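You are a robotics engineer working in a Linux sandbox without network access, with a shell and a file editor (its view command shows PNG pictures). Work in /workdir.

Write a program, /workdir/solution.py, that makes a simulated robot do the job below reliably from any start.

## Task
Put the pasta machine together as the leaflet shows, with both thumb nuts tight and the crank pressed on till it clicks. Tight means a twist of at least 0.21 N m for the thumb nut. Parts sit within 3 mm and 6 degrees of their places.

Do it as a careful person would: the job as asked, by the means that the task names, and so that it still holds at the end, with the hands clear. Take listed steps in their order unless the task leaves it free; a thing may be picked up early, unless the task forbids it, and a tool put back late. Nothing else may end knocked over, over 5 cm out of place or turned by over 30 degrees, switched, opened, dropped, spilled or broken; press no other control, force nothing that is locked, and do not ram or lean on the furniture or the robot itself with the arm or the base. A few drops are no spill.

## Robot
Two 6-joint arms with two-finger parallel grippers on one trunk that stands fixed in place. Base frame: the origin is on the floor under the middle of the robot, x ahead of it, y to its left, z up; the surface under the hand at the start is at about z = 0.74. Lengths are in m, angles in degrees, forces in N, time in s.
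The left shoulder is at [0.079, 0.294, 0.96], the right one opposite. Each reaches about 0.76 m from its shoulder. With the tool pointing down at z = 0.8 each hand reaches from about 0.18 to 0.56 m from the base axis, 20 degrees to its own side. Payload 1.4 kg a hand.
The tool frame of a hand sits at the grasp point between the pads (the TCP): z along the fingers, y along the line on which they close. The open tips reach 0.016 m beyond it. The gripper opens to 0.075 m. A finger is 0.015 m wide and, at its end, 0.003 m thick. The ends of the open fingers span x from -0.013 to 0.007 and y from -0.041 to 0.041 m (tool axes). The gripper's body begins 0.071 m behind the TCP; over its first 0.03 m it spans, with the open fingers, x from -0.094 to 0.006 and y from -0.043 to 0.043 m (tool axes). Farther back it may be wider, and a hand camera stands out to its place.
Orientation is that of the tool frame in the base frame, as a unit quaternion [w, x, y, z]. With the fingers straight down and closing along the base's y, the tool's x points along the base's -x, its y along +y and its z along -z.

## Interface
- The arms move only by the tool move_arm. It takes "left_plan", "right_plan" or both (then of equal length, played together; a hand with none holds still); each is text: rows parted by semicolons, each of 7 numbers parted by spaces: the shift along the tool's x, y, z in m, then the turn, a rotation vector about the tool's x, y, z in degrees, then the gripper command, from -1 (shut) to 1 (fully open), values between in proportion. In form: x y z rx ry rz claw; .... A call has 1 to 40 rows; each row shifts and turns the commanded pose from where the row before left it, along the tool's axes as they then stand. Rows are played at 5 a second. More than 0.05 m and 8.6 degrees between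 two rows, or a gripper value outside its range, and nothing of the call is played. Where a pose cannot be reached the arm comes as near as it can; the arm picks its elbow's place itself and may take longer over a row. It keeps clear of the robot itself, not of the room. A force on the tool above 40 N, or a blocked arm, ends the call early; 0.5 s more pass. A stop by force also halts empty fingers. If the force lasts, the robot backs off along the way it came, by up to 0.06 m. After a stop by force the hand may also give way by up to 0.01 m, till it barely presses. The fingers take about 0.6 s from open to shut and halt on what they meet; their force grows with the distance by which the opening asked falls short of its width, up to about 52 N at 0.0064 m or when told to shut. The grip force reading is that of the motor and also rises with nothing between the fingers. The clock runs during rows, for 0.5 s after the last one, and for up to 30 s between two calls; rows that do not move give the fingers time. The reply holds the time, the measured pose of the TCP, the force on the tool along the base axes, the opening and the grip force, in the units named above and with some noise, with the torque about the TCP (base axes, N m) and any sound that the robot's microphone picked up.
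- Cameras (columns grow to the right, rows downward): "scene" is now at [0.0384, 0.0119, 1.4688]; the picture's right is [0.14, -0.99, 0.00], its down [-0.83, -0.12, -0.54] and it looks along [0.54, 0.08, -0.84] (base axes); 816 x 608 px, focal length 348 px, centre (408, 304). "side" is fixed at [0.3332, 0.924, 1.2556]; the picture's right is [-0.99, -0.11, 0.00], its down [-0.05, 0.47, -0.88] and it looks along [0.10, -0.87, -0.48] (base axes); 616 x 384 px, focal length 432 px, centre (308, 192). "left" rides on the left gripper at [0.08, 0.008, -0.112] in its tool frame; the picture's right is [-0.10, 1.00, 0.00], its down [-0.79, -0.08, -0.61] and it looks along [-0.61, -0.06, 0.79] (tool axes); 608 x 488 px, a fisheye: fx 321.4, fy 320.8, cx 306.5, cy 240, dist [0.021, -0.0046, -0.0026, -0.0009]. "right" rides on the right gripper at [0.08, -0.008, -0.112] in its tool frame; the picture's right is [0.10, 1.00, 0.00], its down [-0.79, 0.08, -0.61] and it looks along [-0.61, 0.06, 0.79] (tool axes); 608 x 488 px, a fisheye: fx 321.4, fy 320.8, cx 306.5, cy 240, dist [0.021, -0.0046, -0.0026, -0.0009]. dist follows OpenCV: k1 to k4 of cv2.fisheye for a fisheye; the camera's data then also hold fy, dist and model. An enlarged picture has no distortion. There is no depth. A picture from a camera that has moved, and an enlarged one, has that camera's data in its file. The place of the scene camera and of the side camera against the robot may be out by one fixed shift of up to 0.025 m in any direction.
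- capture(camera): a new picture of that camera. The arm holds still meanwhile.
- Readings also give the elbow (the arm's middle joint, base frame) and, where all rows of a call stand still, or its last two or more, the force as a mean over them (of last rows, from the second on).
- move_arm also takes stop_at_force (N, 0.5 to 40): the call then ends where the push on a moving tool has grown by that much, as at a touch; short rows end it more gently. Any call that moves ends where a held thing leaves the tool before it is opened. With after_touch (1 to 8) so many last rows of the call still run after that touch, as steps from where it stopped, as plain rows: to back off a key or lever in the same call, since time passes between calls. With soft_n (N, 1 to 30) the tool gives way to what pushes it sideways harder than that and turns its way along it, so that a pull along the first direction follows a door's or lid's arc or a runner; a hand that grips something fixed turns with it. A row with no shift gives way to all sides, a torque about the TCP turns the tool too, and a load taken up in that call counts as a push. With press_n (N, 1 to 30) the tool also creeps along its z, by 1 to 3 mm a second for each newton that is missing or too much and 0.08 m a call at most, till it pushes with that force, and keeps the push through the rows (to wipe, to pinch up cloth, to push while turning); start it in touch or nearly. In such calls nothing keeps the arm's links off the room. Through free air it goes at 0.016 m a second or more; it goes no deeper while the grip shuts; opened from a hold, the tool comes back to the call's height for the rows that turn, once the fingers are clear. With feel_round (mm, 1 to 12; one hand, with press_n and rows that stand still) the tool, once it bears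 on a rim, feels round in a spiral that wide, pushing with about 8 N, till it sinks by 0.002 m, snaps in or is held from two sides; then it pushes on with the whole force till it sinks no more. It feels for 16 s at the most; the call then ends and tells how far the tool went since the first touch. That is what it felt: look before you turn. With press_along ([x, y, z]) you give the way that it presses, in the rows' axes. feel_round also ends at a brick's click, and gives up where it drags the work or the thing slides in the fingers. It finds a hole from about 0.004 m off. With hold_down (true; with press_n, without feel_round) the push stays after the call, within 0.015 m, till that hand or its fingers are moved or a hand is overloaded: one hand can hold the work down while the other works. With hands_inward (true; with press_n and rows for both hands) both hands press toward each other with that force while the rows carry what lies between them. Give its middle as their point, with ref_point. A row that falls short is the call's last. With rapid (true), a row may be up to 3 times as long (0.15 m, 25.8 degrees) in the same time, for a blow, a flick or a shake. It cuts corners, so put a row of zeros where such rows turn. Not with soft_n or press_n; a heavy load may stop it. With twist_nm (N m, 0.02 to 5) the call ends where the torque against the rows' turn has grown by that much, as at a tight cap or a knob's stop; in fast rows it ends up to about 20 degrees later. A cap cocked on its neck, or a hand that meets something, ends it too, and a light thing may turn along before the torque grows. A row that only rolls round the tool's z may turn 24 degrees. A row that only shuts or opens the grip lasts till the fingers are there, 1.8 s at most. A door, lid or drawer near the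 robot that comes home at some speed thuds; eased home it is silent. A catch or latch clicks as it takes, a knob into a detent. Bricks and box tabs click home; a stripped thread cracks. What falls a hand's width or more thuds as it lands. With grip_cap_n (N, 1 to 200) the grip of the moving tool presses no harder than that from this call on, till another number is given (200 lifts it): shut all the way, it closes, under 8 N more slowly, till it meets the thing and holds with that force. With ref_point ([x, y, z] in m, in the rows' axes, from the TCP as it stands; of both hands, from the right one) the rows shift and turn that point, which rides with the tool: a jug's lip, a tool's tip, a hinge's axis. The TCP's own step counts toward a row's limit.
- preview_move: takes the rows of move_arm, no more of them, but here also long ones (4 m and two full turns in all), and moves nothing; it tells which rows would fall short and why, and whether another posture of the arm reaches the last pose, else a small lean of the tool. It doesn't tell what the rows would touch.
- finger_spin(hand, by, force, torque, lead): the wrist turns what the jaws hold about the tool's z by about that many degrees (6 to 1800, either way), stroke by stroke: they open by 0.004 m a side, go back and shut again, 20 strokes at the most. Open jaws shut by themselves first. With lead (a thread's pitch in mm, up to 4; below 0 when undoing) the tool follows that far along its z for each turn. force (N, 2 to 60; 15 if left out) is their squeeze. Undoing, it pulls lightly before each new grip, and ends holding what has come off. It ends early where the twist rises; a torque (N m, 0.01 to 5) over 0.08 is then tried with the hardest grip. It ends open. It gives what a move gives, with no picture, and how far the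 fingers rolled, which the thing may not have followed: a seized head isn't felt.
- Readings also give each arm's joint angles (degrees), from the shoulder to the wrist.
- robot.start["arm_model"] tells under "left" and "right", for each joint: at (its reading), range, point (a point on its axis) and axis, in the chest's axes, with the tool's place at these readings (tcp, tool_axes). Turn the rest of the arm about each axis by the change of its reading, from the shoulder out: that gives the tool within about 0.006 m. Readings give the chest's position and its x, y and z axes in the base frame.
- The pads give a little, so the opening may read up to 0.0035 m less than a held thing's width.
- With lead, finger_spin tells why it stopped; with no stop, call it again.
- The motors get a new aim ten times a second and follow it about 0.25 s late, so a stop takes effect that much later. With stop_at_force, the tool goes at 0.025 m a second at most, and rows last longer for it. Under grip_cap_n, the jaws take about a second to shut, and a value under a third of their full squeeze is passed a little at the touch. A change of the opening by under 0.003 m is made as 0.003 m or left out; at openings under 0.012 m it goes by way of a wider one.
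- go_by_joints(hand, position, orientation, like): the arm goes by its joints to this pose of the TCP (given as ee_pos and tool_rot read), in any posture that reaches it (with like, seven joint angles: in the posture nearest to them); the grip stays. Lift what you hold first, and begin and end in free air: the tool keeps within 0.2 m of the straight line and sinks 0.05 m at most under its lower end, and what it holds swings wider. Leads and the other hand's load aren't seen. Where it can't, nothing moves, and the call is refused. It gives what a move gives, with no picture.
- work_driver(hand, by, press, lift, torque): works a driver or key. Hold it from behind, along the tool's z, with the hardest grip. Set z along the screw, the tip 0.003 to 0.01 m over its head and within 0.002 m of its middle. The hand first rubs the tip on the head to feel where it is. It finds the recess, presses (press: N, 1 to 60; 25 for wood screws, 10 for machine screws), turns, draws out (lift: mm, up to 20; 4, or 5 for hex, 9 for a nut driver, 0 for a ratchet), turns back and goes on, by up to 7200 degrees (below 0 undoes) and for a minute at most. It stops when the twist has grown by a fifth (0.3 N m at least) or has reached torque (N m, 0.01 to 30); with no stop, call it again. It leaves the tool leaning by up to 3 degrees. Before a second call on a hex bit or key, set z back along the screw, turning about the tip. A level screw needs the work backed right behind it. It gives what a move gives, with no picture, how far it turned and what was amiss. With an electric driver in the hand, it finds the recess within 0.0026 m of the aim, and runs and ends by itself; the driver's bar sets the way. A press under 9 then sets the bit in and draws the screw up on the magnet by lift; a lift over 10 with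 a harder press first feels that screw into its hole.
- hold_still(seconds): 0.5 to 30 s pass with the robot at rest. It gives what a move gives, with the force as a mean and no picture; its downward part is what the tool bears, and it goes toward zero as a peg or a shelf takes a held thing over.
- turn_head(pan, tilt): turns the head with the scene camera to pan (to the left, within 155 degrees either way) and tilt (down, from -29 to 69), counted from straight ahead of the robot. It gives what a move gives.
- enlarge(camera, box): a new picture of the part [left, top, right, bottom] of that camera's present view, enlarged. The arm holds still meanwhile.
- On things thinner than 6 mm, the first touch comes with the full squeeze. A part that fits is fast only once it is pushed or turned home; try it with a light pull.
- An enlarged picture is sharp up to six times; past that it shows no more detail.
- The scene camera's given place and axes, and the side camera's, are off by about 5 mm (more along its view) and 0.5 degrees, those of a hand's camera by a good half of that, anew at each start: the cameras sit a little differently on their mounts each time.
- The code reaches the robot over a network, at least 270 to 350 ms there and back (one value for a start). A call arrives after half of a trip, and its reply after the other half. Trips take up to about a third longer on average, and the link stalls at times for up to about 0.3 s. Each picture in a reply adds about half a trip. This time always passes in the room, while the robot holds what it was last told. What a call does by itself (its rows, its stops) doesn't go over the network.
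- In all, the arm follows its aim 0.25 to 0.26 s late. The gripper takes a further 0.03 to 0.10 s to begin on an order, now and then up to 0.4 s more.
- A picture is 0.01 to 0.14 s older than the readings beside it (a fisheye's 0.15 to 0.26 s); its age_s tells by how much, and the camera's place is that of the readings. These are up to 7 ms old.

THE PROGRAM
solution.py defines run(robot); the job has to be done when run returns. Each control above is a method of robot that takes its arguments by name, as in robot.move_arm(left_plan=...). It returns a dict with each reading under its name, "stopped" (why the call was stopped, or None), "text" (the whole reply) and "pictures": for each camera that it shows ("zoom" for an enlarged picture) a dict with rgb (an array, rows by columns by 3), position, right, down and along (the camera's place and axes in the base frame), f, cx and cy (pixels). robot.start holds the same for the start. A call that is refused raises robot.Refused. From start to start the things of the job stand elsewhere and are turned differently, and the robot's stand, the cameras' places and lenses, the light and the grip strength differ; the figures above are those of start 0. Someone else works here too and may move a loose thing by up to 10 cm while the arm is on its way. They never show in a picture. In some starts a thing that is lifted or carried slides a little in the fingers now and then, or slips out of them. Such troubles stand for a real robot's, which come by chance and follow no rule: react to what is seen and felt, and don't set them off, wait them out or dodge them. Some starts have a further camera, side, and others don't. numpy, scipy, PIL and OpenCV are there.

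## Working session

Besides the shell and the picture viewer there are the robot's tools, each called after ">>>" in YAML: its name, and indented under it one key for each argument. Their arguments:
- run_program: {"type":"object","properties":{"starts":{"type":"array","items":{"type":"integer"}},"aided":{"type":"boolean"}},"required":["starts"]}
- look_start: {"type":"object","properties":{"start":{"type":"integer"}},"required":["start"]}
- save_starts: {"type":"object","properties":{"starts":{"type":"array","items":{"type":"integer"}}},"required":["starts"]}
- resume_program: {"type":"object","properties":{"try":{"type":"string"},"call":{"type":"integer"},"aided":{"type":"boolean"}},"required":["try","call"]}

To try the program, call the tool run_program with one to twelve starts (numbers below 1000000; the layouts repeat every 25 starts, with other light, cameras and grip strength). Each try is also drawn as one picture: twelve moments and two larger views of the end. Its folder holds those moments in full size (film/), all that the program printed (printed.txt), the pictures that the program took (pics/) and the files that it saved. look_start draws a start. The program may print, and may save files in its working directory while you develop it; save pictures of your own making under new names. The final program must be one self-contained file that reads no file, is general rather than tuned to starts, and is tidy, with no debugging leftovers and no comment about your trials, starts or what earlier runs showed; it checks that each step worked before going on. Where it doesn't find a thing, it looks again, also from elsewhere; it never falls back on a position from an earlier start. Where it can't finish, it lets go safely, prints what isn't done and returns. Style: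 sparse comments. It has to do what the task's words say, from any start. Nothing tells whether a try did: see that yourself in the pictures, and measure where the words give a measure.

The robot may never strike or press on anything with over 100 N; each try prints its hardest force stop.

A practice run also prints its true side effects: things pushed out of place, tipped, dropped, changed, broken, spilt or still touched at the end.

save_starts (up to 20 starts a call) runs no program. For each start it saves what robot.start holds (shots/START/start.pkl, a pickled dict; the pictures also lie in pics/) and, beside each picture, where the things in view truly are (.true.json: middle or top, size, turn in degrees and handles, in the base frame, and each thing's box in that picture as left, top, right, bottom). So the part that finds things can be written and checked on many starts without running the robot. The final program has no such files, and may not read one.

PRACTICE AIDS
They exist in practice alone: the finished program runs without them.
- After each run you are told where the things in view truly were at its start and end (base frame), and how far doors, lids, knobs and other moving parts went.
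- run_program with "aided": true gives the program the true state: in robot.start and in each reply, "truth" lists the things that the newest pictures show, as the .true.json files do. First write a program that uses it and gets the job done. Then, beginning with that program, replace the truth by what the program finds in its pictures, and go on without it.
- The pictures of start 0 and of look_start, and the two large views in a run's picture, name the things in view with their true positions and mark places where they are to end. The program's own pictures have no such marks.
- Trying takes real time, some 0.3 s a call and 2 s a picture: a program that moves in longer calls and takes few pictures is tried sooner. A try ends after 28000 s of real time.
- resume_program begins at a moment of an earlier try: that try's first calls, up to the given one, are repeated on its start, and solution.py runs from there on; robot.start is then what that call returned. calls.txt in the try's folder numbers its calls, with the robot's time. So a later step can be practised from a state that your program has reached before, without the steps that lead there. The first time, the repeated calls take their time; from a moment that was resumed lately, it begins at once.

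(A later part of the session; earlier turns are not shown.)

```bash
cd /workdir; cat src/50_scene.py src/60_grips.py src/65_plan.py
```

```text
# ---------------------------------------------------------------- what is where

PARTS = {"guard": 1, "grooved roller": 2, "feed table": 1, "keeper": 2, "drive roller": 1, "smooth roller": 1,
         "block": 4, "gear": 4, "crank": 1, "nut": 2}
FRAME, STAND = SHAPES["frame"], (SHAPES["stand"], np.eye(4))


class Part:
    """A part at a pose; once it is fitted, seat is its pose in the frame."""

    def __init__(self, kind, M, merit=1.0):
        self.kind, self.pose, self.merit, self.seat = kind, M, merit, None

    @property
    def body(self):
        return self.kind.shape, self.pose

    @property
    def middle(self):
        return apply(self.pose, self.kind.shape.middle)


def circle(centre, radius):
    return centre[:2] + radius * spin(2, np.arange(0, 360, 15))[:, :2, 0]


def within(ring, points):
    """Whether points lie in a convex polygon that runs anticlockwise."""
    inward = (np.roll(ring, -1, 0) - ring) @ [[0, 1], [-1, 0]]
    return np.all(points[..., :2] @ inward.T > (ring * inward).sum(1), axis=-1)


def levelled(M):
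    return pose(turn(Z, heading(M[:3, 0])), (*M[:2, 3], TABLE_Z))


def stitch(link, points, zoom=4):
    """One sharp picture from the head of all that lies between some points, made of enlarged tiles."""
    picture = link.picture("scene")
    size, pixels = np.array(picture["rgb"].shape[1::-1]), View(picture).pixels(points)
    low, high = np.maximum(pixels.min(0), 0).astype(int), np.minimum(pixels.max(0), size).astype(int)
    image = cv2.resize(picture["rgb"][low[1]:high[1], low[0]:high[0]], None, fx=zoom, fy=zoom)
    whole = {"rgb": image, "f": zoom * picture["f"], "cx": zoom * (picture["cx"] - low[0]),
             "cy": zoom * (picture["cy"] - low[1]), **{k: picture[k] for k in ("position", "right", "down", "along")}}
    base, cuts = image.copy(), [np.linspace(a, b, int(np.ceil((b - a) * 3.6 / n)) + 1) for a, b, n in zip(low, high, size)]
    for (left, right), (top, bottom) in itertools.product(*(zip(c, c[1:]) for c in cuts)):
        tile = link.picture("scene", np.clip([left - 1, top - 1, right + 1, bottom + 1], 0, np.tile(size, 2)))
        k = whole["f"] / tile["f"]
        A = np.c_[k * np.eye(2), [whole[c] - 0.5 - k * (tile[c] - 0.5) for c in ("cx", "cy")]]
        under = cv2.warpAffine(base, A, tile["rgb"].shape[1::-1], flags=cv2.WARP_INVERSE_MAP, borderMode=cv2.BORDER_REPLICATE)
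        gain = np.median(((under[::4, ::4] + 1.0) / (tile["rgb"][::4, ::4] + 1.0)).reshape(-1, 3), 0)
        cv2.warpAffine(np.uint8(np.clip(tile["rgb"] * gain, 0, 255)), A, image.shape[1::-1], image,
                       cv2.INTER_LINEAR, cv2.BORDER_TRANSPARENT)
    return whole


class Scene:
    def __init__(self):
        self.frame, self.eye, self.white, self.bench, self.region = [None] * 5
        self.mats, self.fixtures, self.parts, self.phantoms = [], [STAND], [], []
        self.cloth, self.bare, self.cradles = np.zeros((0, 3)), None, []

    def floor(self, xy, inset=0.0):
        xy = np.asarray(xy)[..., :2]
        on = [np.all(np.abs((xy - M[:2, 3]) @ M[:2, :2]) < SHAPES["mat"].hi[:2] - inset, axis=-1) for M in self.mats]
        return np.where(np.any(on, axis=0), MAT_Z, TABLE_Z)

    def settled(self, kind, M, eye):
        """A pose moved along the line of sight until the part rests on what lies under it."""
        skin, ray = apply(M, kind.shape.skin()), apply(M, kind.shape.middle) - eye
        height = (skin[:, 2] - self.floor(skin, 4 * MM)).min()
        height -= kind.lift * (height > kind.lift / 2)
        return shift(ray * 0.75 * height / -ray[2]) @ M if -7 * MM < height < 4 * MM else M

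    def set_frame(self, F):
        self.frame = levelled(F)
        for part in self.fitted():
            part.pose = self.frame @ part.seat

    def fitted(self):
        return [part for part in self.parts if part.seat is not None]

    def loose(self, kind=None):
        return [part for part in self.parts if part.seat is None and kind in (None, part.kind)]

    def bodies(self, *without):
        frame = [] if self.frame is None else [(FRAME, self.frame)]
        return [*frame, *self.fixtures, *(part.body for part in self.parts if part not in without)]

    def points(self, centre, *without, near=0.075, far=0.27):
        """Points on everything round a place: dense near it, sparse farther off."""
        return gather(self.bodies(*without), centre, near, far, self.cloth)

    def find_bench(self, picture):
        """Finds the frame, the leaflet and the mats in a picture from the head."""
        view = View(picture)
        centre = view.on_plane(view.centre, MAT_Z)[0, :2]
        view.white = self.white = mat_colour(view, centre, [STAND])
        frames = search(view, KINDS["frame"], 1, circle(centre, 0.6), lambda xy: TABLE_Z, [STAND], 2)
        if not frames or frames[0][0] < 0.25:
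            return False
        self.frame, self.fixtures = levelled(frames[0][1]), [STAND]
        leaflets = search(view, KINDS["leaflet"], 1, circle(2 * centre, 0.7), lambda xy: TABLE_Z, self.bodies(), 2)
        self.fixtures += [(SHAPES["leaflet"], M) for merit, M in leaflets[:1] if merit > 0.4]
        mats = find_mats(view, self.frame[:2, 3], self.bodies())
        self.mats = sorted((M for _, M in mats), key=lambda M: heading(M[:3, 3]))
        self.bench = turn(Z, heading(self.mats[1][:3, 3] - self.mats[0][:3, 3]) - 90)
        self.region = self.outline((0.06, 0.15), 0.15)
        return min(score for score, _ in mats) > 0.55

    def outline(self, before, beyond):
        """The rectangle round both mats, widened on its near and right sides and on the other two."""
        corners = np.vstack([apply(inv(self.bench) @ M, SHAPES["mat"].corners) for M in self.mats])[:, :2]
        (x0, y0), (x1, y1) = corners.min(0) - before, corners.max(0) + beyond
        return np.array([(x0, y0), (x1, y0), (x1, y1), (x0, y1)]) @ self.bench[:2, :2].T

    def level(self, view):
        """Sets the head camera right by the frame, which stands flat on the table."""
        found = refine(view, FRAME, self.frame, (15, 15, 15, 1, 1, 2), self.fixtures, 0.02, 4 * MM).pose
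        self.frame = levelled(found)
        self.eye = self.frame @ inv(found) @ view.pose
        right = view.placed(self.eye)

        def carried(shape, M, blur):
            M = pose(M, right.on_plane(view.pixels(M[:3, 3]), TABLE_Z)[0])
            return fit(right, shape, M, (4, 4, 0.3, 0.2, 0.2, 1), [STAND, (FRAME, self.frame)], blur).pose

        self.mats = [levelled(carried(SHAPES["mat"], M, 3 * MM)) for M in self.mats]
        self.fixtures[1:] = [(shape, carried(shape, M, 5 * MM)) for shape, M in self.fixtures[1:]]

    def read(self, view, arms):
        """Finds the frame and the loose parts anew in a sharp picture from the head."""
        if self.eye is None:
            self.level(view)
        view, self.parts = view.placed(self.eye), self.fitted()
        self.sight_frame(view)
        for name, count in PARTS.items():
            self.collect(view, KINDS[name], count - sum(part.kind.name == name for part in self.parts), self.region, arms)
        self.map_table(view, arms)
        self.cradles = self.cradles or [(part.kind, part.pose) for part in self.parts if part.kind.lift]
        show_survey(self, view)  #dev

    def sight_frame(self, view):
        others = [*self.fixtures, *(part.body for part in self.fitted())]
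        found = refine(view, FRAME, self.frame, (20, 20, 0.5, 0.2, 0.2, 8), others, 0.03, 4 * MM)
        if found.support < 0.35:
            frames = search(view, KINDS["frame"], 1, self.region, lambda xy: TABLE_Z, self.fixtures, 1)
            found = found._replace(pose=frames[0][1]) if frames and frames[0][0] > 0.2 else found
        self.set_frame(found.pose)

    def collect(self, view, kind, count, region, others=()):
        if count <= 0:
            return []
        known = [*self.bodies(), *others]
        parts = [Part(kind, M, merit) for merit, M in search(view, kind, count, region, self.floor, known) if merit > 0.17]
        parts = [part for part in parts if not any(
            kind is other and norm(part.middle - place) < 0.012 for other, place in self.phantoms)][:count]
        self.parts += parts
        return parts

    def map_table(self, view, arms):
        """Notes where the cloth lies, and where the table is bare and level."""
        grain, small = 2 * MM, view.halved(2)
        points, colours, seen = plan_view(small, self.region.mean(0), 0.7, grain, self.bodies() + arms)
        inside = [within(ring, points) for ring in (self.outline((0, 0.35), 0.3), self.outline((-0.005, 0.04), 0.04))]
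        logs = np.log(colours / view.white + 0.1)
        blue = (seen & inside[0] & (logs[..., 2] - logs[..., 0] > 0.4))[::4, ::4]
        self.cloth = np.vstack([points[::4, ::4][blue] + height * Z for height in (0.005, 0.025)])
        busy = np.abs(cv2.GaussianBlur(logs, (0, 0), 0.8) - cv2.GaussianBlur(logs, (0, 0), 4)).max(2) > 0.13
        step = cv2.morphologyEx(np.float32(self.floor(points)), cv2.MORPH_GRADIENT, np.ones((3, 3))) > MM
        self.bare = (seen & inside[1] & ~busy & ~step, points[0, 0, :2], grain)

    def bare_room(self, without, avoid):
        """A function that tells how far points lie inside the bare stretches of the table."""
        bare, origin, grain = self.bare

        def cells(xy):
            return tuple(np.clip((xy[..., :2] - origin) / grain + 0.5, 0, len(bare) - 1).astype(int).T[::-1])

        bare = np.uint8(bare)
        bare[cells(gather([body for body in self.bodies(without) if body is not STAND], self.frame[:3, 3], 0, 1))] = 0
        margin = apply(self.frame, Box((-150, 150), (-115, 115), (0, 1), RED).skin(3 * MM))
        bare[cells(margin)] = 0
        for place in avoid:
            cv2.circle(bare, [int(v) for v in cells(place)[::-1]], int(0.12 / grain), 0, -1)
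        room = cv2.distanceTransform(bare, cv2.DIST_L2, 5) * grain
        return lambda xy: room[cells(xy)].T


def gather(bodies, centre, near, far, extra=np.zeros((0, 3))):
    found = [extra[np.linalg.norm(extra - centre, axis=1) < far]]
    for shape, M in bodies:
        distance = shape.bound.distance(apply(inv(M), [centre]))[0]
        for spacing, low, high in ((3 * MM, 0, near), (10 * MM, near, far)):
            if distance < high:
                points = apply(M, shape.skin(spacing * (1 + (shape.size > 0.4))))
                distances = np.linalg.norm(points - centre, axis=1)
                found.append(points[(distances >= low) & (distances < high) & (points[:, 2] > TABLE_Z + MM)])
    return np.vstack(found)
# ---------------------------------------------------------------- ways to hold a part, and its seats

TAKE_GAP, FREE_GAP = 10 * MM, 6 * MM


def grips_at(point, closing, width, leans, depths, cost=0.0, both=False, aside=0):
    """Tool poses round a point (mm) that come from above, leaning about the line on which they close."""
    for y, lean, (depth, extra) in itertools.product((closing, -closing)[:1 + both], leans, depths.items()):
        z = turn(y, lean)[:3, :3] @ -Z
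        R = np.c_[np.cross(y, z), y, z]
        yield pose(R, (np.array(point) - R @ (aside, 0, depth)) * MM), width * MM, cost + extra


def grip_options(name):
    leans, round_leans = range(-45, 46, 15), range(0, 360, 15)
    if "roller" in name:
        return [grips_at((s, 0, 0), Y, 30.4, leans, {6: 0, 11: 0.4}, (s / 20) ** 2, name == "drive roller")
                for s in range(-32, 33, 8)]
    if name == "gear":
        return [grips_at((0, 0, 0), Y, 31, range(-90, 91, 15), {11: 0, 8: 0.3}, aside=aside, cost=cost)
                for aside, cost in ((2, 0), (-1, 0.5))]
    if name == "block":
        depths = {9: 0, 12: 0.2, 14: 0.8}
        return [grips_at((0, 0, 6), Y, 22, round_leans, depths), grips_at((0, 0, 5), X, 19, round_leans, depths, 0.5)]
    if name == "keeper":
        return [grips_at((0, s, 4), X, 27, leans, {11: 0, 13: 0.5}, abs(s) / 30) for s in range(-36, 37, 12)]
    if name == "nut":
        return [grips_at((0, 0, 10.8), Y, 27, round_leans, {10: 0, 13: 0.5})]
    if name == "feed table":
        return [grips_at((s, 0, 6), Y, 48.2, leans, {10: 0, 13: 0.5}, abs(s) / 30) for s in range(-40, 41, 20)]
    if name == "guard":
        return [grips_at((8.7, 0, 130), closing, width, range(-60, 61, 15), {8: 0, 11: 0.5}, both=True)
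                for closing, width in ((Y, 13), (X, 16.7))]
    return [((turn(X, side, np.array([0, 0, -52 * MM])) @ G, width, cost)
             for side in (-90, 90) for G, width, cost in grips_at((s, 0, -52), Y, 22, leans, {8: 0}, abs(s - 42) / 10, True))
            for s in (36, 42, 48)]


class Grips:
    """All grips of a kind, as tool poses in the part's axes."""

    def __init__(self, kind):
        tools, widths, costs = map(np.array, zip(*itertools.chain(*grip_options(kind.name))))
        free = clearance(tools, widths + 3 * MM, widths + TAKE_GAP, kind.shape.skin(2 * MM)) > 0.5 * MM
        self.tools, self.widths, self.costs = tools[free], widths[free], costs[free]


GRIPS = {name: Grips(KINDS[name]) for name in PARTS}


class Seat:
    """A place in the frame; the part comes from the direction way and first can touch at the distance entry."""

    def __init__(self, name, label, place, way, entry):
        self.kind, self.label, self.pose = KINDS[name], label, shift(np.array(place) * MM)
        self.way, self.entry, self.part = way, entry * MM, None
        self.turns = spin(0, np.arange(0, 360, 15)) if name == "crank" else self.kind.turns

    def back(self, distance):
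        return shift(self.way * distance) @ self.pose


def leaflet_steps():
    """The seats in the leaflet's order; within a step the order is free."""
    slots, plates = list(zip(("front", "back"), SLOTS)), list(zip(("gear side", "crank side"), PLATES))
    steps = []
    for level, z, names in (("lower", LOW_AXLE, ("grooved roller", "drive roller")),
                            ("upper", HIGH_AXLE, ("grooved roller", "smooth roller"))):
        steps.append([Seat(name, f"{level} {slot} roller", (15, y, z), Z, PLATE_TOP + 15.2 - z)
                      for name, (slot, y) in zip(names, slots)])
        steps.append([Seat("gear", f"{level} {slot} gear", (-64.7, y, z), -X, 18) for slot, y in slots])
    return steps + [
        [Seat("block", f"{slot} {side} block", (x, y, PLATE_TOP), Z, 16.5) for side, x in plates for slot, y in slots],
        [Seat("keeper", f"{side} keeper", (x, MID_Y, 144.5), Z, 21.5) for side, x in plates],
        [Seat("nut", f"{side} nut", (x, MID_Y, 154.5), Z, 11.5) for side, x in plates],
        [Seat("feed table", "feed table", (15, 78, 82), Z, 10), Seat("guard", "guard", (-92.1, MID_Y, 12), Z, 12.8)],
        [Seat("crank", "crank", (98, SLOTS[1], LOW_AXLE), X, 20.5)]]
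# ---------------------------------------------------------------- choosing grips

RELAY, STAND_OFF, LIFT = 8.0, 0.06, 0.035


def lean_of(tools):
    return np.degrees(np.arccos(np.clip(-tools[..., 2, 2], -1, 1)))


def reach_costs(arm, tools, away):
    """The cost of tool poses for an arm, which also has to back off from them along the tool and by away."""
    margins = arm.solve(tools)[1]
    for moved in (lambda T: T @ shift(-0.7 * STAND_OFF * Z), lambda T: shift(away) @ T):
        ok = margins > 2
        margins[ok] = np.minimum(margins[ok], arm.solve(moved(tools[ok]))[1])
    return np.where(margins > 2, 4 * (1 - ramp(margins, 2, 16)) ** 2, np.inf)


def room_costs(room, least):
    return np.where(room > least, 2.5 * (1 - ramp(room, least, least + 5 * MM)) ** 2, np.inf)


class Options:
    """Ways to hold a part at one pose: tool poses, each with its grip's number and a cost."""

    def __init__(self, kind, M, turns, askew=False):
        self.grips, variants, extras = GRIPS[kind.name], [], []
        square = M @ turns[:, None] @ self.grips.tools @ shift(0.01 * Z)
        for tilt, yaw in itertools.product((0, -10, 10), (0, -12, 12, -24, 24)) if askew else [(0, 0)]:
            tools = square @ turn(X, tilt)
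            tools[..., :3, :3] = turn(Z, yaw)[:3, :3] @ tools[..., :3, :3]
            variants.append(tools @ shift(-0.01 * Z))
            extras.append((tilt / 7) ** 2 + (yaw / 10) ** 2)
        tools = np.array(variants)
        variant, turned, index = np.indices(tools.shape[:3])
        costs = self.grips.costs[index] + (lean_of(tools) / 40) ** 2 + np.array(extras)[variant]
        keep = lean_of(tools) < 63
        self.tools, self.index, self.costs, self.parts = tools[keep], index[keep], costs[keep], (M @ turns)[turned[keep]]

    @property
    def widths(self):
        return self.grips.widths[self.index]

    def add(self, costs):
        self.costs = self.costs + costs
        return self.only(np.isfinite(self.costs))

    def only(self, keep):
        self.tools, self.index, self.costs, self.parts = (a[keep] for a in (self.tools, self.index, self.costs, self.parts))
        return self

    def over(self, floor, shape):
        """Raises the fingers clear of a floor, and keeps the ways in which both still bite on the part."""
        points = extremes(self.tools, self.widths + TAKE_GAP)
        heights = points[..., 2] - floor(points)
        rise = np.maximum(2.5 * MM - heights[:, :8].min(1), 0)
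        self.tools[:, 2, 3] += rise
        pads = np.array([(0, side, z * MM, 1) for side in SIDES for z in (13.5, 10, 6)])[None].repeat(len(rise), 0)
        pads[..., 1] *= self.widths[:, None] / 2 - 3 * MM
        pads = pads @ (np.linalg.inv(self.parts) @ self.tools).transpose(0, 2, 1)
        bite = shape.distance(pads[..., :3].reshape(-1, 3)).reshape(-1, 2, 3).min(2).max(1) < 0.3 * MM
        costs = (rise / (2.5 * MM)) ** 2 + room_costs(heights[:, 8:].min(1), 6 * MM)
        return self.add(np.where(bite & (rise < 6 * MM), costs, np.inf))

    def moved(self, M):
        other = copy.copy(self)
        other.tools, other.parts = M @ self.tools, M @ self.parts
        return other

    def rate(self, arms, away):
        self.rated = np.array([self.costs + reach_costs(arm, self.tools, away) for arm in arms])
        self.holds = np.full((len(arms), len(self.grips.costs)), np.inf)
        for hold, rated in zip(self.holds, self.rated):
            np.minimum.at(hold, self.index, rated)
        return self

    def best(self, hold):
        return int(np.argmin(np.where(self.index == hold[1], self.rated[hold[0]], np.inf)))


def table_options(scene, arms, kind, M, without, askew=False):
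    """Ways to take a part that lies at M, or to lay it there."""
    options = Options(kind, M, kind.turns, askew).over(scene.floor, kind.shape)
    options.only(np.any([arm.solve(options.tools)[1] > 2 for arm in arms], 0))
    points = scene.points(apply(M, kind.shape.middle), without)
    options.add(room_costs(clearance(options.tools, options.widths, options.widths + TAKE_GAP, points), 1.5 * MM))
    return options.rate(arms, LIFT * Z)


def seat_options(seat, bodies):
    """Ways to hold a part in its seat among the bodies that are there already, all in the frame's axes."""
    options = Options(seat.kind, seat.pose, seat.turns).over(lambda points: 0, seat.kind.shape)
    options.only(np.abs(options.tools[:, 2, 1]) < 0.55)
    if seat.kind.name == "nut":
        options.add((lean_of(options.tools) / 20) ** 2)
    points = gather([(shape, shift(TABLE_Z * Z) @ M) for shape, M in bodies], seat.pose[:3, 3] + TABLE_Z * Z, 0.075, 0.27)
    room = clearance(options.tools, options.widths, options.widths + FREE_GAP, points - TABLE_Z * Z)
    return options.add(room_costs(room, 0.5 * MM))


class Depots:
    """Places to lay a part down on its way, to change the grip or the hand."""

    def __init__(self, scene, arms, part, avoid=()):
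        kind, poses, holds, room = part.kind, [], [], scene.bare_room(part, avoid)
        grid = np.stack(np.meshgrid(*map(np.arange, scene.region.min(0), scene.region.max(0), [0.012] * 2)), -1).reshape(-1, 2)
        grid = grid[room(grid) > 0.016]
        for R in kind.attitudes(15):
            M = lying(kind, R, (0, 0), -kind.lift)
            options = Options(kind, M, kind.turns).over(lambda points: 0, kind.shape).add(unsteady(kind, R))
            rooms = np.minimum(room(grid[:, None] + apply(M, kind.shape.skin(10 * MM))[:, :2]).min(1), 0.03)
            for _ in range(16 if len(options.costs) else 0):
                if rooms.max(initial=0) < 6 * MM:
                    break
                xy = grid[rooms.argmax()]
                place = shift(*xy, scene.floor(xy))
                poses.append(place @ M)
                holds.append(options.moved(place).rate(arms, LIFT * Z).holds + 0.01 / rooms.max())
                rooms[np.linalg.norm(grid - xy, axis=1) < 0.065] = 0
        self.scene, self.arms, self.part, self.checked = scene, arms, part, {}
        for other, M in scene.cradles:
            for N in (M, M @ turn(Z, 180)) if other.shape.girth == kind.shape.girth and not overlaps(
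                    kind.shape, M, scene.bodies(part)) else ():
                self.checked[len(poses)] = table_options(scene, arms, kind, N, part)
                holds.append(self.checked[len(poses)].holds)
                poses.append(N)
        self.poses, self.holds = poses, np.reshape(holds, (len(poses), len(arms), len(GRIPS[kind.name].costs)))

    def check(self, i):
        """Rates a place anew, with regard to the things round it."""
        options = self.checked[i] = table_options(self.scene, self.arms, self.part.kind, self.poses[i], self.part)
        self.holds[i] = np.maximum(self.holds[i], options.holds + unsteady(self.part.kind, self.poses[i]))

    def spread(self, holds):
        """The costs of holds after each further lay-down."""
        stages = [holds]
        for _ in range(3 if self.poses else 0):
            stages.append(((stages[-1] + self.holds).min((1, 2))[:, None, None] + self.holds).min(0) + RELAY)
        return np.array(stages)


def unsteady(kind, R):
    """What a way to lie costs because the part may roll off or topple."""
    if kind.round and angle(R[:3, :3] @ kind.axis, Z) % 179 > 1:
        return 12
    return 1.5 * (kind.name == "block" and R[2, 2] > 0.9)


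Leg = namedtuple("Leg", "cost hold depot")


def first_leg(scene, arms, part, start, goal):
    """The cheapest way from the holds at the start to those at the goal: its first hold, and where that ends."""
    direct = start + goal
    if direct.min() < RELAY + 3:
        return Leg(direct.min(), np.unravel_index(direct.argmin(), direct.shape), None)
    depots = Depots(scene, arms, part)
    while True:
        stages = depots.spread(goal)
        totals = stages + start
        count, *hold = np.unravel_index(totals.argmin(), totals.shape)
        chain, held = [], tuple(hold)
        for stage in stages[:count][::-1] if np.isfinite(totals.min()) else ():
            onward = depots.holds + stage
            chain.append(int(np.argmin(onward.min((1, 2)) + depots.holds[:, held[0], held[1]])))
            held = np.unravel_index(onward[chain[-1]].argmin(), stage.shape)
        unchecked = set(chain) - set(depots.checked)
        if not unchecked:
            return Leg(totals.min(), tuple(hold), depots.checked[chain[0]] if chain else None)
        for i in unchecked:
            depots.check(i)


def leg_aside(scene, arms, part, start, goal, avoid):
    """The cheapest way to lay a part down away from some places, if possible so that it can go on to its goal."""
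    depots = Depots(scene, arms, part, avoid)
    while depots.poses:
        onward = np.minimum((depots.holds + depots.spread(goal).min(0)).min((1, 2)), 40)
        totals = depots.holds + start + onward[:, None, None]
        i, *hold = np.unravel_index(totals.argmin(), totals.shape)
        if i in depots.checked or not np.isfinite(totals.min()):
            return Leg(totals.min(), tuple(hold), depots.checked.get(i))
        depots.check(i)
    return Leg(np.inf, None, None)
```

```bash
cd /workdir; cat src/67_stand.py src/70_moves.py src/75_hands.py
```

```text
# ---------------------------------------------------------------- where the frame should stand

def rated_steps():
    """The leaflet's steps, each seat with the ways to hold its part when all parts before it are in."""
    steps, bodies = leaflet_steps(), [(FRAME, UPRIGHT)]
    for step in steps:
        for seat in step:
            seat.options = seat_options(seat, bodies + [(s.kind.shape, s.pose) for s in step if s is not seat])
        bodies += [(seat.kind.shape, seat.pose) for seat in step]
    return steps


def takings(scene, arms, part):
    return table_options(scene, arms, part.kind, part.pose, part, not part.kind.round)


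def standing_costs(scene, arms, seats, poses):
    """How well each pose of the frame suits the seats that are still empty."""
    total, parts = np.zeros(len(poses)), scene.loose()
    bare = copy.copy(scene)
    bare.frame = None
    for part in parts:
        local = np.einsum("nji,nj->ni", poses[:, :3, :3], part.middle - poses[:, :3, 3])
        tall = Box((-57, 87), (-78, 85), (-9, 170), RED).distance(local)
        total += 12 * (1 - ramp(tall, 0.04, 0.11)) ** 2
    for seat in seats:
        part, options = next((p for p in parts if p.kind is seat.kind), None), seat.options
        supply = np.full((len(arms), len(options.grips.costs)), RELAY + (15 if seat.kind.round else 3))
        if part:
            parts.remove(part)
            supply = np.minimum(supply, takings(bare, arms, part).holds)
        best = np.full(len(poses), 100.0)
        for arm, offered in zip(arms, supply):
            costs = options.costs + offered[options.index]
            order = np.argsort(costs)
            unlike = np.unique(np.round(options.tools[order, :3, 0:3:2] * 4).reshape(-1, 6), axis=0, return_index=True)[1]
            few = order[np.sort(unlike)[:36]]
            tools = poses[:, None] @ shift(seat.way * seat.entry) @ options.tools[few]
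            best = np.minimum(best, (costs[few] + reach_costs(arm, tools, 0.02 * Z)).min(1))
        total += best
    return total


class Slides:
    """A grid of poses for the frame on the table, and the cheapest way to slide it to each."""

    STEP, TURN, SIZE, HOME = 15 * MM, 15, (27, 17, 24), (20, 8, 0)
    HOLDS = np.array([G for x in PLATES for G, _, _ in grips_at((x, MID_Y, 113), X, 12, (0, -22, 22), {0: 0}, both=True)])

    def __init__(self, scene, arms):
        self.scene, self.arms = scene, arms
        cells = np.indices(self.SIZE).reshape(3, -1).T
        self.poses, n = self.pose_at(cells), len(cells)
        self.home = np.ravel_multi_index(self.HOME, self.SIZE)
        self.obstacles = self.outlines()
        self.room = self.room_at(self.poses)
        free = np.flatnonzero(self.room > min(6 * MM, self.room[self.home] - 2 * MM))
        tight = 4 * (1 - ramp(self.room, 0, 0.022)) ** 2
        links = []
        for layer, (arm, G) in enumerate(itertools.product(arms, self.HOLDS), 1):
            costs = np.full(n, np.inf)
            costs[free] = reach_costs(arm, self.poses[free] @ G, LIFT * Z) / 8 + tight[free] + lean_of(G) / 300
            held = np.flatnonzero(np.isfinite(costs))
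            links += [(held, layer * n + held, np.full(len(held), 2.0)), (layer * n + held, held, np.full(len(held), 0.01))]
            for move in np.vstack([np.eye(3), -np.eye(3)]).astype(int):
                onward = np.ravel_multi_index((cells[held] + move).T, self.SIZE, mode=("clip", "clip", "wrap"))
                ok = np.isfinite(costs[onward]) & (onward != held)
                links.append((layer * n + held[ok], layer * n + onward[ok], (0.06 + costs[onward[ok]]) * (1 + abs(move[2]))))
        sources, targets, costs = map(np.concatenate, zip(*links))
        graph = coo_matrix((costs, (sources, targets)), shape=[(layer + 1) * n] * 2).tocsr()
        costs, self.before = csgraph.dijkstra(graph, indices=self.home, return_predecessors=True)
        self.costs, self.coarse = costs[:n], np.all((cells - self.HOME)[:, :2] % 2 == 0, axis=1)

    def pose_at(self, cells):
        steps = cells - np.array(self.HOME)
        poses = spin(2, steps[:, 2] * self.TURN) @ pose(self.scene.frame)
        poses[:, :3, 3] = self.scene.frame[:3, 3] + steps[:, :2] * self.STEP @ self.scene.bench[:3, :2].T
        return poses

    def outlines(self):
        scene, bench = self.scene, self.scene.bench
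        near = min(apply(inv(bench) @ M, SHAPES["mat"].corners)[:, 0].min() for M in scene.mats) - 0.04
        edge = apply(bench, np.linspace((near, -1, 0), (near, 1, 0), 200))
        things = gather([*scene.fixtures, *(part.body for part in scene.loose())], scene.frame[:3, 3], 0, 0.55, scene.cloth)
        points = np.vstack([edge, things[things[:, 2] < TABLE_Z + 0.17],
                            *(apply(M, SHAPES["mat"].skin(10 * MM)) for M in scene.mats)])[:, :2]
        return points[np.unique(np.round(points / 0.008), axis=0, return_index=True)[1]]

    def room_at(self, poses):
        points = self.obstacles[np.all(np.abs(self.obstacles - poses[:, :2, 3].mean(0)) < 0.42, axis=1)]
        room = []
        for M in np.array_split(np.float32(poses), len(poses) // 200 + 1):
            x, y = (M[:, :2, :2].transpose(0, 2, 1) @ (np.float32(points.T) - M[:, :2, 3:])).transpose(1, 0, 2)
            room.append(np.maximum(np.abs(x) - FRAME.hi[0], np.abs(y) - FRAME.hi[1]).min(1))
        return np.concatenate(room)

    def best(self, seats):
        cells = np.flatnonzero(np.isfinite(self.costs) & self.coarse)
        costs = standing_costs(self.scene, self.arms, seats, self.poses[cells]) + 0.6 * self.costs[cells]
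        costs += 6 * (1 - ramp(self.room[cells], 0, 0.03))
        costs -= 4 * (cells == self.home)
        note("stand", costs[cells == self.home], costs.min(), self.costs[cells[costs.argmin()]], self.poses[cells[costs.argmin()]][:2, 3], heading(self.poses[cells[costs.argmin()]][:3, 0]))  #dev
        return cells[costs.argmin()]

    def legs(self, cell):
        """The way to a cell as pulls, each with an arm, its hold on the frame, and the frame's poses."""
        nodes, n = [cell], len(self.poses)
        while nodes[-1] != self.home:
            nodes.append(self.before[nodes[-1]])
        for layer, group in itertools.groupby(nodes[::-1], lambda node: node // n):
            if layer:
                arm, hold = divmod(layer - 1, len(self.HOLDS))
                yield self.arms[arm], self.HOLDS[hold], self.poses[np.array(list(group)) % n]
# ---------------------------------------------------------------- getting about

Load = namedtuple("Load", "part pose width")


class Mover:
    """Both arms in the scene: free ways, parking, and calibration on the frame."""

    def __init__(self, robot):
        self.link, self.scene = Link(robot), Scene()
        self.arms = [Arm(self.link, "left"), Arm(self.link, "right")]
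        self.pan = robot.start["head pan, tilt"][0]

    def rooms(self, arm, path, points):
        """How far the hand and its load keep from things along a path."""
        tools = arm.tool_at(path)
        points = points[np.all(np.abs(points - tools[:, :3, 3].mean(0)) < np.ptp(tools[:, :3, 3], axis=0) + 0.25, axis=1)]
        room = clearance(tools, arm.opening, arm.opening, points)
        lowest = extremes(tools, arm.opening)[..., 2].min(1)
        if arm.load:
            shape, poses = arm.load.part.kind.shape, tools @ arm.load.pose
            for i, M in enumerate(poses):
                near = points[np.linalg.norm(points - apply(M, shape.middle), axis=1) < shape.size / 2 + 0.03]
                room[i] = min(room[i], shape.distance(apply(inv(M), near)).min(initial=1))
                lowest[i] = min(lowest[i], apply(M, shape.skin(10 * MM))[:, 2].min())
        return np.minimum(room, lowest - MAT_Z)

    def way(self, arm, goal):
        """A path by joints, raised at either end as far as it takes to pass over things."""
        start, held = arm.q, [arm.load.part] if arm.load else []
        points = self.scene.points(arm.base, *held, near=0, far=1.2)
        ends = self.rooms(arm, np.array([start, goal]), points)
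        places = arm.tool_at(np.array([start, goal]))[:, :3, 3]
        wanted, best = 0.022 if arm.calibrated else 0.028, (-np.inf, None)
        for rises in sorted(itertools.product((0, 4, 9, 15, 23, 33), repeat=2), key=lambda r: sum(r) + max(r) / 9):
            knots = [start, *(np.clip(q + rise * np.array([0, -1, 0, 1, 0, 0]), arm.low + 3, arm.high - 3) if rise else q
                              for q, rise in zip((start, goal), rises)), goal]
            path = np.vstack([np.linspace(a, b, int(np.abs((b - a) * [3, 3, 2, 1.2, 1, 1]).max() / 6) + 2)[1:]
                              for a, b in zip(knots, knots[1:])])
            offs = np.linalg.norm(arm.tool_at(path)[:, None, :3, 3] - places, axis=2)
            spare = (self.rooms(arm, path, points) - np.minimum(wanted, (ends - 2 * MM + 0.15 * offs).min(1))).min()
            if spare > best[0]:
                best = (spare, [knots[i] for i in (1, 2, 3) if i == 3 or rises[i - 1]])
            if spare > 0:
                break
        if best[0] < -0.012:
            raise Trouble(f"no free way for the {arm.name} arm")
        return best[1]

    def travel(self, arm, goal, within=6 * MM):
        for other in self.arms:
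            if other is not arm:
                self.park(other)
        arm.run(self.way(arm, goal), within)

    def park(self, arm, bearing=95, fold=(0, 12, 76)):
        goal = np.clip([self.pan + (bearing if arm.name == "left" else -bearing), *fold, 0, 0], arm.low + 6, arm.high - 6)
        if np.abs(goal - arm.q).max() > 8:
            arm.run(self.way(arm, goal), 0.03)

    def overview(self, take):
        """A picture from the head, and the arms in it; an arm that hides the mats is moved and painted out."""
        for arm in self.arms:
            self.park(arm)
        picture, shown = take(), []
        view = View(picture)
        centre = np.mean(self.scene.mats, 0)[:3, 3] if self.scene.mats else view.on_plane(view.centre, MAT_Z)[0]
        grid = np.stack(np.meshgrid(np.linspace(-0.17, 0.17, 12), np.linspace(-0.46, 0.46, 30), [0]), -1).reshape(-1, 3)
        eye = view.pose[:3, 3]
        rays = unit(centre + apply(turn(Z, self.pan), grid) - eye)
        for arm in self.arms:
            if np.mean(trace(arm.bodies(), eye, rays)[3] >= 0) < 0.08:
                shown += arm.bodies()
                continue
            hidden = covered(view, arm.bodies()) > 0
            self.park(arm, -60, (27, -25, 72))
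            second = take()["rgb"]
            hidden &= covered(view, arm.bodies()) == 0
            gain = np.median(((picture["rgb"][::8, ::8] + 1.0) / (second[::8, ::8] + 1.0)).reshape(-1, 3), 0)
            picture = {**picture, "rgb": np.where(hidden[..., None], np.uint8(np.clip(second * gain, 0, 255)), picture["rgb"])}
        return picture, shown

    def survey(self):
        if self.scene.frame is None:
            self.find_bench()
        corners = np.c_[np.tile(self.scene.region, (2, 1)), np.repeat([TABLE_Z, TABLE_Z + 0.1], 4)]
        picture, arms = self.overview(lambda: stitch(self.link, corners))
        self.scene.read(View(picture, self.scene.white), arms)

    def locate_frame(self):
        scene = self.scene
        for arm in self.arms:
            self.park(arm)
        view = View(self.link.picture("scene"), scene.white).placed(scene.eye)
        pixels = view.pixels(padded(FRAME, scene.frame, 0.06))
        box = np.clip([*pixels.min(0), *pixels.max(0)], 0, np.tile(view.image.shape[1::-1], 2))
        view = View(self.link.picture("scene", box), scene.white).placed(scene.eye)
        scene.sight_frame(view)
        show("located", view, [(FRAME, scene.frame)], [], scene.frame[:2, 3] / MM, heading(scene.frame[:3, 0]))  #dev

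    def find_bench(self):
        first, tilt = self.link.reading["head pan, tilt"]
        for pan in (0, 0, -20, 20, -45, 45):
            if pan:
                self.link.call("turn_head", pan=first + pan, tilt=tilt)
            self.pan, self.scene = first + pan, Scene()
            if self.scene.find_bench(self.overview(lambda: self.link.picture("scene"))[0]):
                self.pan = heading(self.scene.bench[:3, 0])
                return
        raise Trouble("the frame and the mats were not found")

    def frame_views(self, arm, count):
        """Postures, as unlike each other as may be, from which the hand's camera sees the frame."""
        random, middle, n = np.random.default_rng(0), apply(self.scene.frame, FRAME.middle), 6000
        toward = unit(np.c_[random.uniform(-1.3, 1.3, (n, 2)), -np.ones(n)])
        distances = random.uniform(0.23, 0.42, n)
        right = unit(np.cross(random.normal(size=(n, 3)), toward))
        cameras = np.tile(np.eye(4), (n, 1, 1))
        cameras[:, :3] = np.stack([right, np.cross(toward, right), toward, middle - toward * distances[:, None]], -1)
        tools = cameras @ spin(0, random.uniform(-28, -12, n)) @ spin(1, random.uniform(-15, 15, n)) @ inv(arm.mount)
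        q, margins = arm.solve(tools)
        good = (margins > 12) & (extremes(tools, FULL_GAP)[..., 2].min(1) > TABLE_Z + 0.21) & (lean_of(tools) < 60)
        q, chosen = q[good], []
        near = np.exp(-8 * distances[good])
        for _ in range(count if len(q) >= count else 0):
            apart = [np.linalg.norm((q - other) * [2, 1.5, 1.5, 1, 1.3, 0.6], axis=1) for other in chosen]
            chosen.append(q[np.argmax(near * (np.min(apart, 0) if apart else 1 / (9 + lean_of(tools[good]))))])
        return chosen[:1] + sorted(chosen[1:], key=lambda q: q[5])

    def sight(self, arm, view, hand, reach):
        """The frame's pose as a picture from the hand shows it."""
        scene = self.scene
        others = [hand, *(part.body for part in scene.parts if norm(part.middle - scene.frame[:3, 3]) < 0.3)]
        spread = np.repeat([reach / MM, reach / MM / 5], 3)
        found = refine(view, FRAME, scene.frame, spread, others, reach, max(reach / 9, 1.5 * MM))
        return fit(view, FRAME, found.pose, spread, others, MM, anchor=scene.frame) if reach > 0.012 else found

    def calibrate(self, arm):
        scene, sights = self.scene, []
        for q in self.frame_views(arm, 8):
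            self.travel(arm, q, 0.02)
            self.link.call("hold_still", seconds=0.5)
            if not sights:
                self.balance(arm)
            view, hand = arm.look(apply(scene.frame, FRAME.corners))
            found = self.sight(arm, view, hand, 0.045 if len(sights) < 4 else 0.015)
            show("cal", view, [(FRAME, found.pose)], [hand], found.support, gap(found.pose, scene.frame))  #dev
            if found.support > 0.4:
                sights.append((arm.q, inv(view.pose) @ found.pose))
                misses = arm.calibrate(sights, FRAME, scene.frame)
        arm.calibrated = len(sights) >= 5 and np.median(np.linalg.norm(misses, axis=1)) < 4
        note("calibrated", arm.name, len(sights), arm.errors[:3] / MM, arm.errors[3:9], arm.errors[9:] / MM, sights and np.linalg.norm(misses, axis=1))  #dev

    def balance(self, arm):
        """Takes the colour of the mats as the hand's camera shows it."""
        view, hand = arm.look()
        grid = np.stack(np.meshgrid(np.linspace(-0.14, 0.14, 24), np.linspace(-0.1, 0.1, 18), [9 * MM]), -1).reshape(-1, 3)
        points, eye = np.vstack([apply(M, grid) for M in self.scene.mats]), view.pose[:3, 3]
        seen = view.shows(view.pixels(points)) & (trace([hand, *self.scene.bodies()], eye, unit(points - eye))[3] < 0)
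        arm.white = np.median(view.colours(view.pixels(points[seen])), 0) if seen.sum() > 60 else self.scene.white
        note("white", arm.white, self.scene.white, seen.sum())  #dev
# ---------------------------------------------------------------- taking, laying down, and sliding the frame

def merit_of(view, shape, found, others):
    return found.support * (0.2 + 0.8 * agreement(view, shape, found.pose, others))


def padded(shape, M, margin):
    return apply(M, shape.corners + margin * np.sign(shape.corners - shape.middle))


class Handler(Mover):
    def backed(self, arm, T, direction, distance):
        """A tool pose moved along a direction, as far as the arm reaches up to a distance."""
        poses = np.array([shift(direction * d) @ T for d in np.linspace(distance, 0, 7)])
        return poses[np.argmax(arm.solve(poses)[1] > 2)]

    def neighbours(self, part, radius=0.16):
        return [(shape, M) for shape, M in self.scene.bodies(part)
                if shape.bound.distance(apply(inv(M), [part.middle]))[0] < radius]

    def spot(self, arm, part):
        """Looks at a loose part from the hand, corrects its pose, and tells whether it was there."""
        kind, shape, scene = part.kind, part.kind.shape, self.scene
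        view, hand = arm.look(padded(shape, part.pose, 0.012))
        others = [hand, *self.neighbours(part)]
        found = refine(view, shape, part.pose, (12, 12, 2, 6, 6, 8), others, 0.018)
        merit, M = merit_of(view, shape, found, others), found.pose
        if merit < 0.6:
            rival, N = identify(view, kind, view.pixels(apply(M, shape.middle))[0], scene.floor, others)
            merit, M = (rival, N) if rival > merit + 0.05 else (merit, M)
        show("spot", view, [(shape, M)], others, kind.name, merit, found.support, (apply(M, shape.middle) - part.middle) / MM, gap(kind.nearest(M, part.pose), part.pose)[1])  #dev
        if merit < 0.22:
            return False
        part.pose, part.merit = scene.settled(kind, kind.nearest(M, part.pose), view.pose[:3, 3]), merit
        return True

    def take(self, arm, part, grip, T):
        """Looks at a part, takes it by the grip of this number near the tool pose T, and lifts it."""
        width = GRIPS[part.kind.name].widths[grip]
        arm.claw = 1.0
        self.travel(arm, arm.joints(self.backed(arm, T, -T[:3, 2], STAND_OFF)), 4 * MM)
        if not self.spot(arm, part):
            raise Missing(part)
        options = takings(self.scene, [arm], part)
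        apart = np.linalg.norm((options.tools - T)[:, :3, :3], axis=(1, 2))
        costs = np.where((options.index == grip) & (apart < 0.6), options.rated[0] + 4 * apart, np.inf)
        if not np.isfinite(costs.min(initial=np.inf)) or gap(options.tools[costs.argmin()], T)[0] > 0.02:
            raise Trouble(f"the {part.kind.name} lies otherwise than planned for")
        T, like = options.tools[costs.argmin()], options.parts[costs.argmin()]
        openings = np.minimum(width + TAKE_GAP + np.arange(0, 15, 2) * MM, FULL_GAP)
        tools, skin = np.array([T] * len(openings)), apply(part.pose, part.kind.shape.skin(2 * MM))
        rooms = [clearance(tools, openings, openings, points) for points in (skin, self.scene.points(part.middle, part))]
        arm.set_opening(openings[np.argmax(np.minimum(np.min(rooms, 0), 6 * MM))])
        arm.go(T @ shift(-0.022 * Z), 1.5 * MM)
        arm.go(T, 1.2 * MM, 0.008)
        note("at grip", untwist(inv(T) @ arm.pose)[:3] / MM, arm.sag)  #dev
        arm.grip(0)
        note("gripped", arm.opening / MM, width / MM, untwist(inv(T) @ arm.pose)[:3] / MM)  #dev
        if not -5 * MM < arm.opening - width < 2.5 * MM:
            self.let_go(arm, width + TAKE_GAP)
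            raise Trouble(f"the {part.kind.name} was not gripped")
        part.pose = like
        held = inv(arm.pose) @ like
        planned = inv(GRIPS[part.kind.name].tools[grip])
        arm.load = Load(part, self.squared(held, planned), arm.opening)
        arm.go(self.backed(arm, arm.pose, Z, LIFT), 4 * MM, 0.012)
        note("lifted", arm.opening / MM, arm.sag, arm.value("ft_force"))  #dev
        self.check_load(arm)

    @staticmethod
    def squared(held, planned):
        """A part's pose in the hand, once the fingers have turned and centred it."""
        M = swing(held[:3, :3] @ planned[1, :3], Y) @ held
        return shift(-apply(M, inv(planned)[:3, 3])[1] * Y) @ M

    def check_load(self, arm):
        part = arm.load.part
        if arm.opening < arm.load.width - 3.5 * MM:
            arm.load = None
            self.scene.parts.remove(part)
            raise Lost(part)
        part.pose = arm.pose @ arm.load.pose

    def study_load(self, arm, view=None, spread=(3, 0.7, 3, 1.5, 6, 1.5)):
        """Measures how the part sits in the hand."""
        self.check_load(arm)
        part, held, width = arm.load
        shape = part.kind.shape
        view = view or arm.look(padded(shape, arm.pose @ held, 5 * MM))[0]
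        view, others = view.placed(inv(arm.pose) @ view.pose), [(hand_shape(arm.opening), UPRIGHT)]
        found = refine(view, shape, held, spread, others, 6 * MM, MM)
        show("held", view, [(shape, found.pose)], others, part.kind.name, found.support, (apply(found.pose, shape.middle) - apply(held, shape.middle)) / MM, np.degrees(logm(part.kind.nearest(found.pose, held) @ inv(held))))  #dev
        if found.support > 0.25:
            arm.load = Load(part, part.kind.nearest(found.pose, held), width)
        self.check_load(arm)
        return found

    def let_go(self, arm, opening, back=0.045):
        """Eases the arm, opens the hand and draws it back."""
        if arm.load:
            arm.load.part.pose = arm.pose @ arm.load.pose
        arm.load = None
        arm.grip(opening)
        T = arm.pose
        arm.go(self.backed(arm, T, -T[:3, 2], back), 8 * MM, 0.012)

    def lay(self, arm, M):
        """Lays the held part down at the pose M."""
        part = arm.load.part
        T = M @ inv(arm.load.pose)
        self.travel(arm, arm.joints(self.backed(arm, T, Z, LIFT)))
        self.study_load(arm)
        T = M @ inv(arm.load.pose)
        arm.go(shift(5 * MM * Z) @ T, 1.5 * MM, 0.012)
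        arm.touch(T, -Z, 4 * MM)
        note("laid", untwist(inv(T) @ arm.pose)[:3] / MM, (arm.pose - T)[:3, 3] / MM)  #dev
        self.let_go(arm, arm.load.width + TAKE_GAP, STAND_OFF)
        part.pose = M

    def check_frame(self, arm, reach=0.02):
        """Corrects the frame's pose by a picture from the hand."""
        view, hand = arm.look(padded(FRAME, self.scene.frame, 0))
        found = self.sight(arm, view, hand, reach)
        show("frame", view, [(FRAME, found.pose)], [hand], found.support, gap(found.pose, self.scene.frame))  #dev
        if found.support < 0.3:
            raise Trouble("the frame is not where it was")
        self.scene.set_frame(found.pose)

    def pull(self, arm, hold, poses):
        """Grips a side plate and slides the frame through some poses."""
        scene = self.scene
        arm.claw = 1.0
        T = scene.frame @ hold
        self.travel(arm, arm.joints(self.backed(arm, T, Z, 0.085)))
        self.check_frame(arm)
        T = scene.frame @ hold
        arm.set_opening(0.034)
        arm.go(shift(0.04 * Z) @ T, 3 * MM)
        arm.go(T, 2 * MM)
        arm.grip(0)
        try:
            if not 7 * MM < arm.opening < 15 * MM:
                raise Trouble("the frame was not gripped")
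            self.drag(arm, poses, np.array([-np.sign(hold[0, 3]) * FRAME.hi[0], 0, 0]))
        finally:
            arm.follow([arm.q] * 2)
            arm.grip(0.034)
            arm.go(self.backed(arm, arm.pose, Z, 0.07), 8 * MM)
        self.locate_frame()

    def drag(self, arm, poses, heel):
        """Takes most of the weight off the gripped side, so that the frame slides on its far edge, the heel."""
        scene, held = self.scene, inv(arm.pose) @ self.scene.frame
        poses = [blend(poses[max(i - 1, 0)], poses[i + 1], 0.5) for i in range(1, len(poses) - 1)] + [poses[-1]]
        lift, pull, done = 11.0, 5.0, 0
        for _ in range(2 * len(poses) + 6):
            chunk, before = np.array(poses[done:done + 3]), scene.frame
            moves = np.diff([apply(M, heel) for M in (before, *chunk)], axis=0)
            forces = [[(lift * Z, np.zeros(3)), (pull * move / max(norm(move), 0.01), apply(held, heel))] for move in moves]
            stopped = arm.follow(arm.joints(chunk @ inv(held)), forces)
            yaw = turn(Z, heading(arm.pose[:3, 1]) - heading(inv(held)[:3, 1]))
            scene.set_frame(shift(arm.pose[:3, 3]) @ yaw @ shift(-inv(held)[:3, 3]))
            rise = arm.pose[2, 3] - TABLE_Z - inv(held)[2, 3]
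            lag = (apply(chunk[-1], heel) - apply(scene.frame, heel)) @ unit(moves[-1])
            distance, degrees = gap(scene.frame, chunk[-1])
            note("pulled", done, len(poses), distance / MM, degrees, rise / MM, lag / MM, lift, pull, arm.opening / MM, arm.value("ft_force"), stopped)  #dev
            if stopped or distance > 0.07:
                break
            lift = np.clip(lift + np.clip((3 * MM - rise) * 300, -2, 1), 5, 14)
            pull = np.clip(pull + 100 * lag, 2, 9)
            if done + 3 >= len(poses) and distance < 0.012 and degrees < 5:
                return
            done = min(done + (3 if distance < 0.025 and degrees < 15 else 2 if distance < 0.04 else 0), len(poses) - 1)
        if gap(scene.frame, poses[-1])[0] > 0.02:
            raise Trouble("the frame sticks")
```

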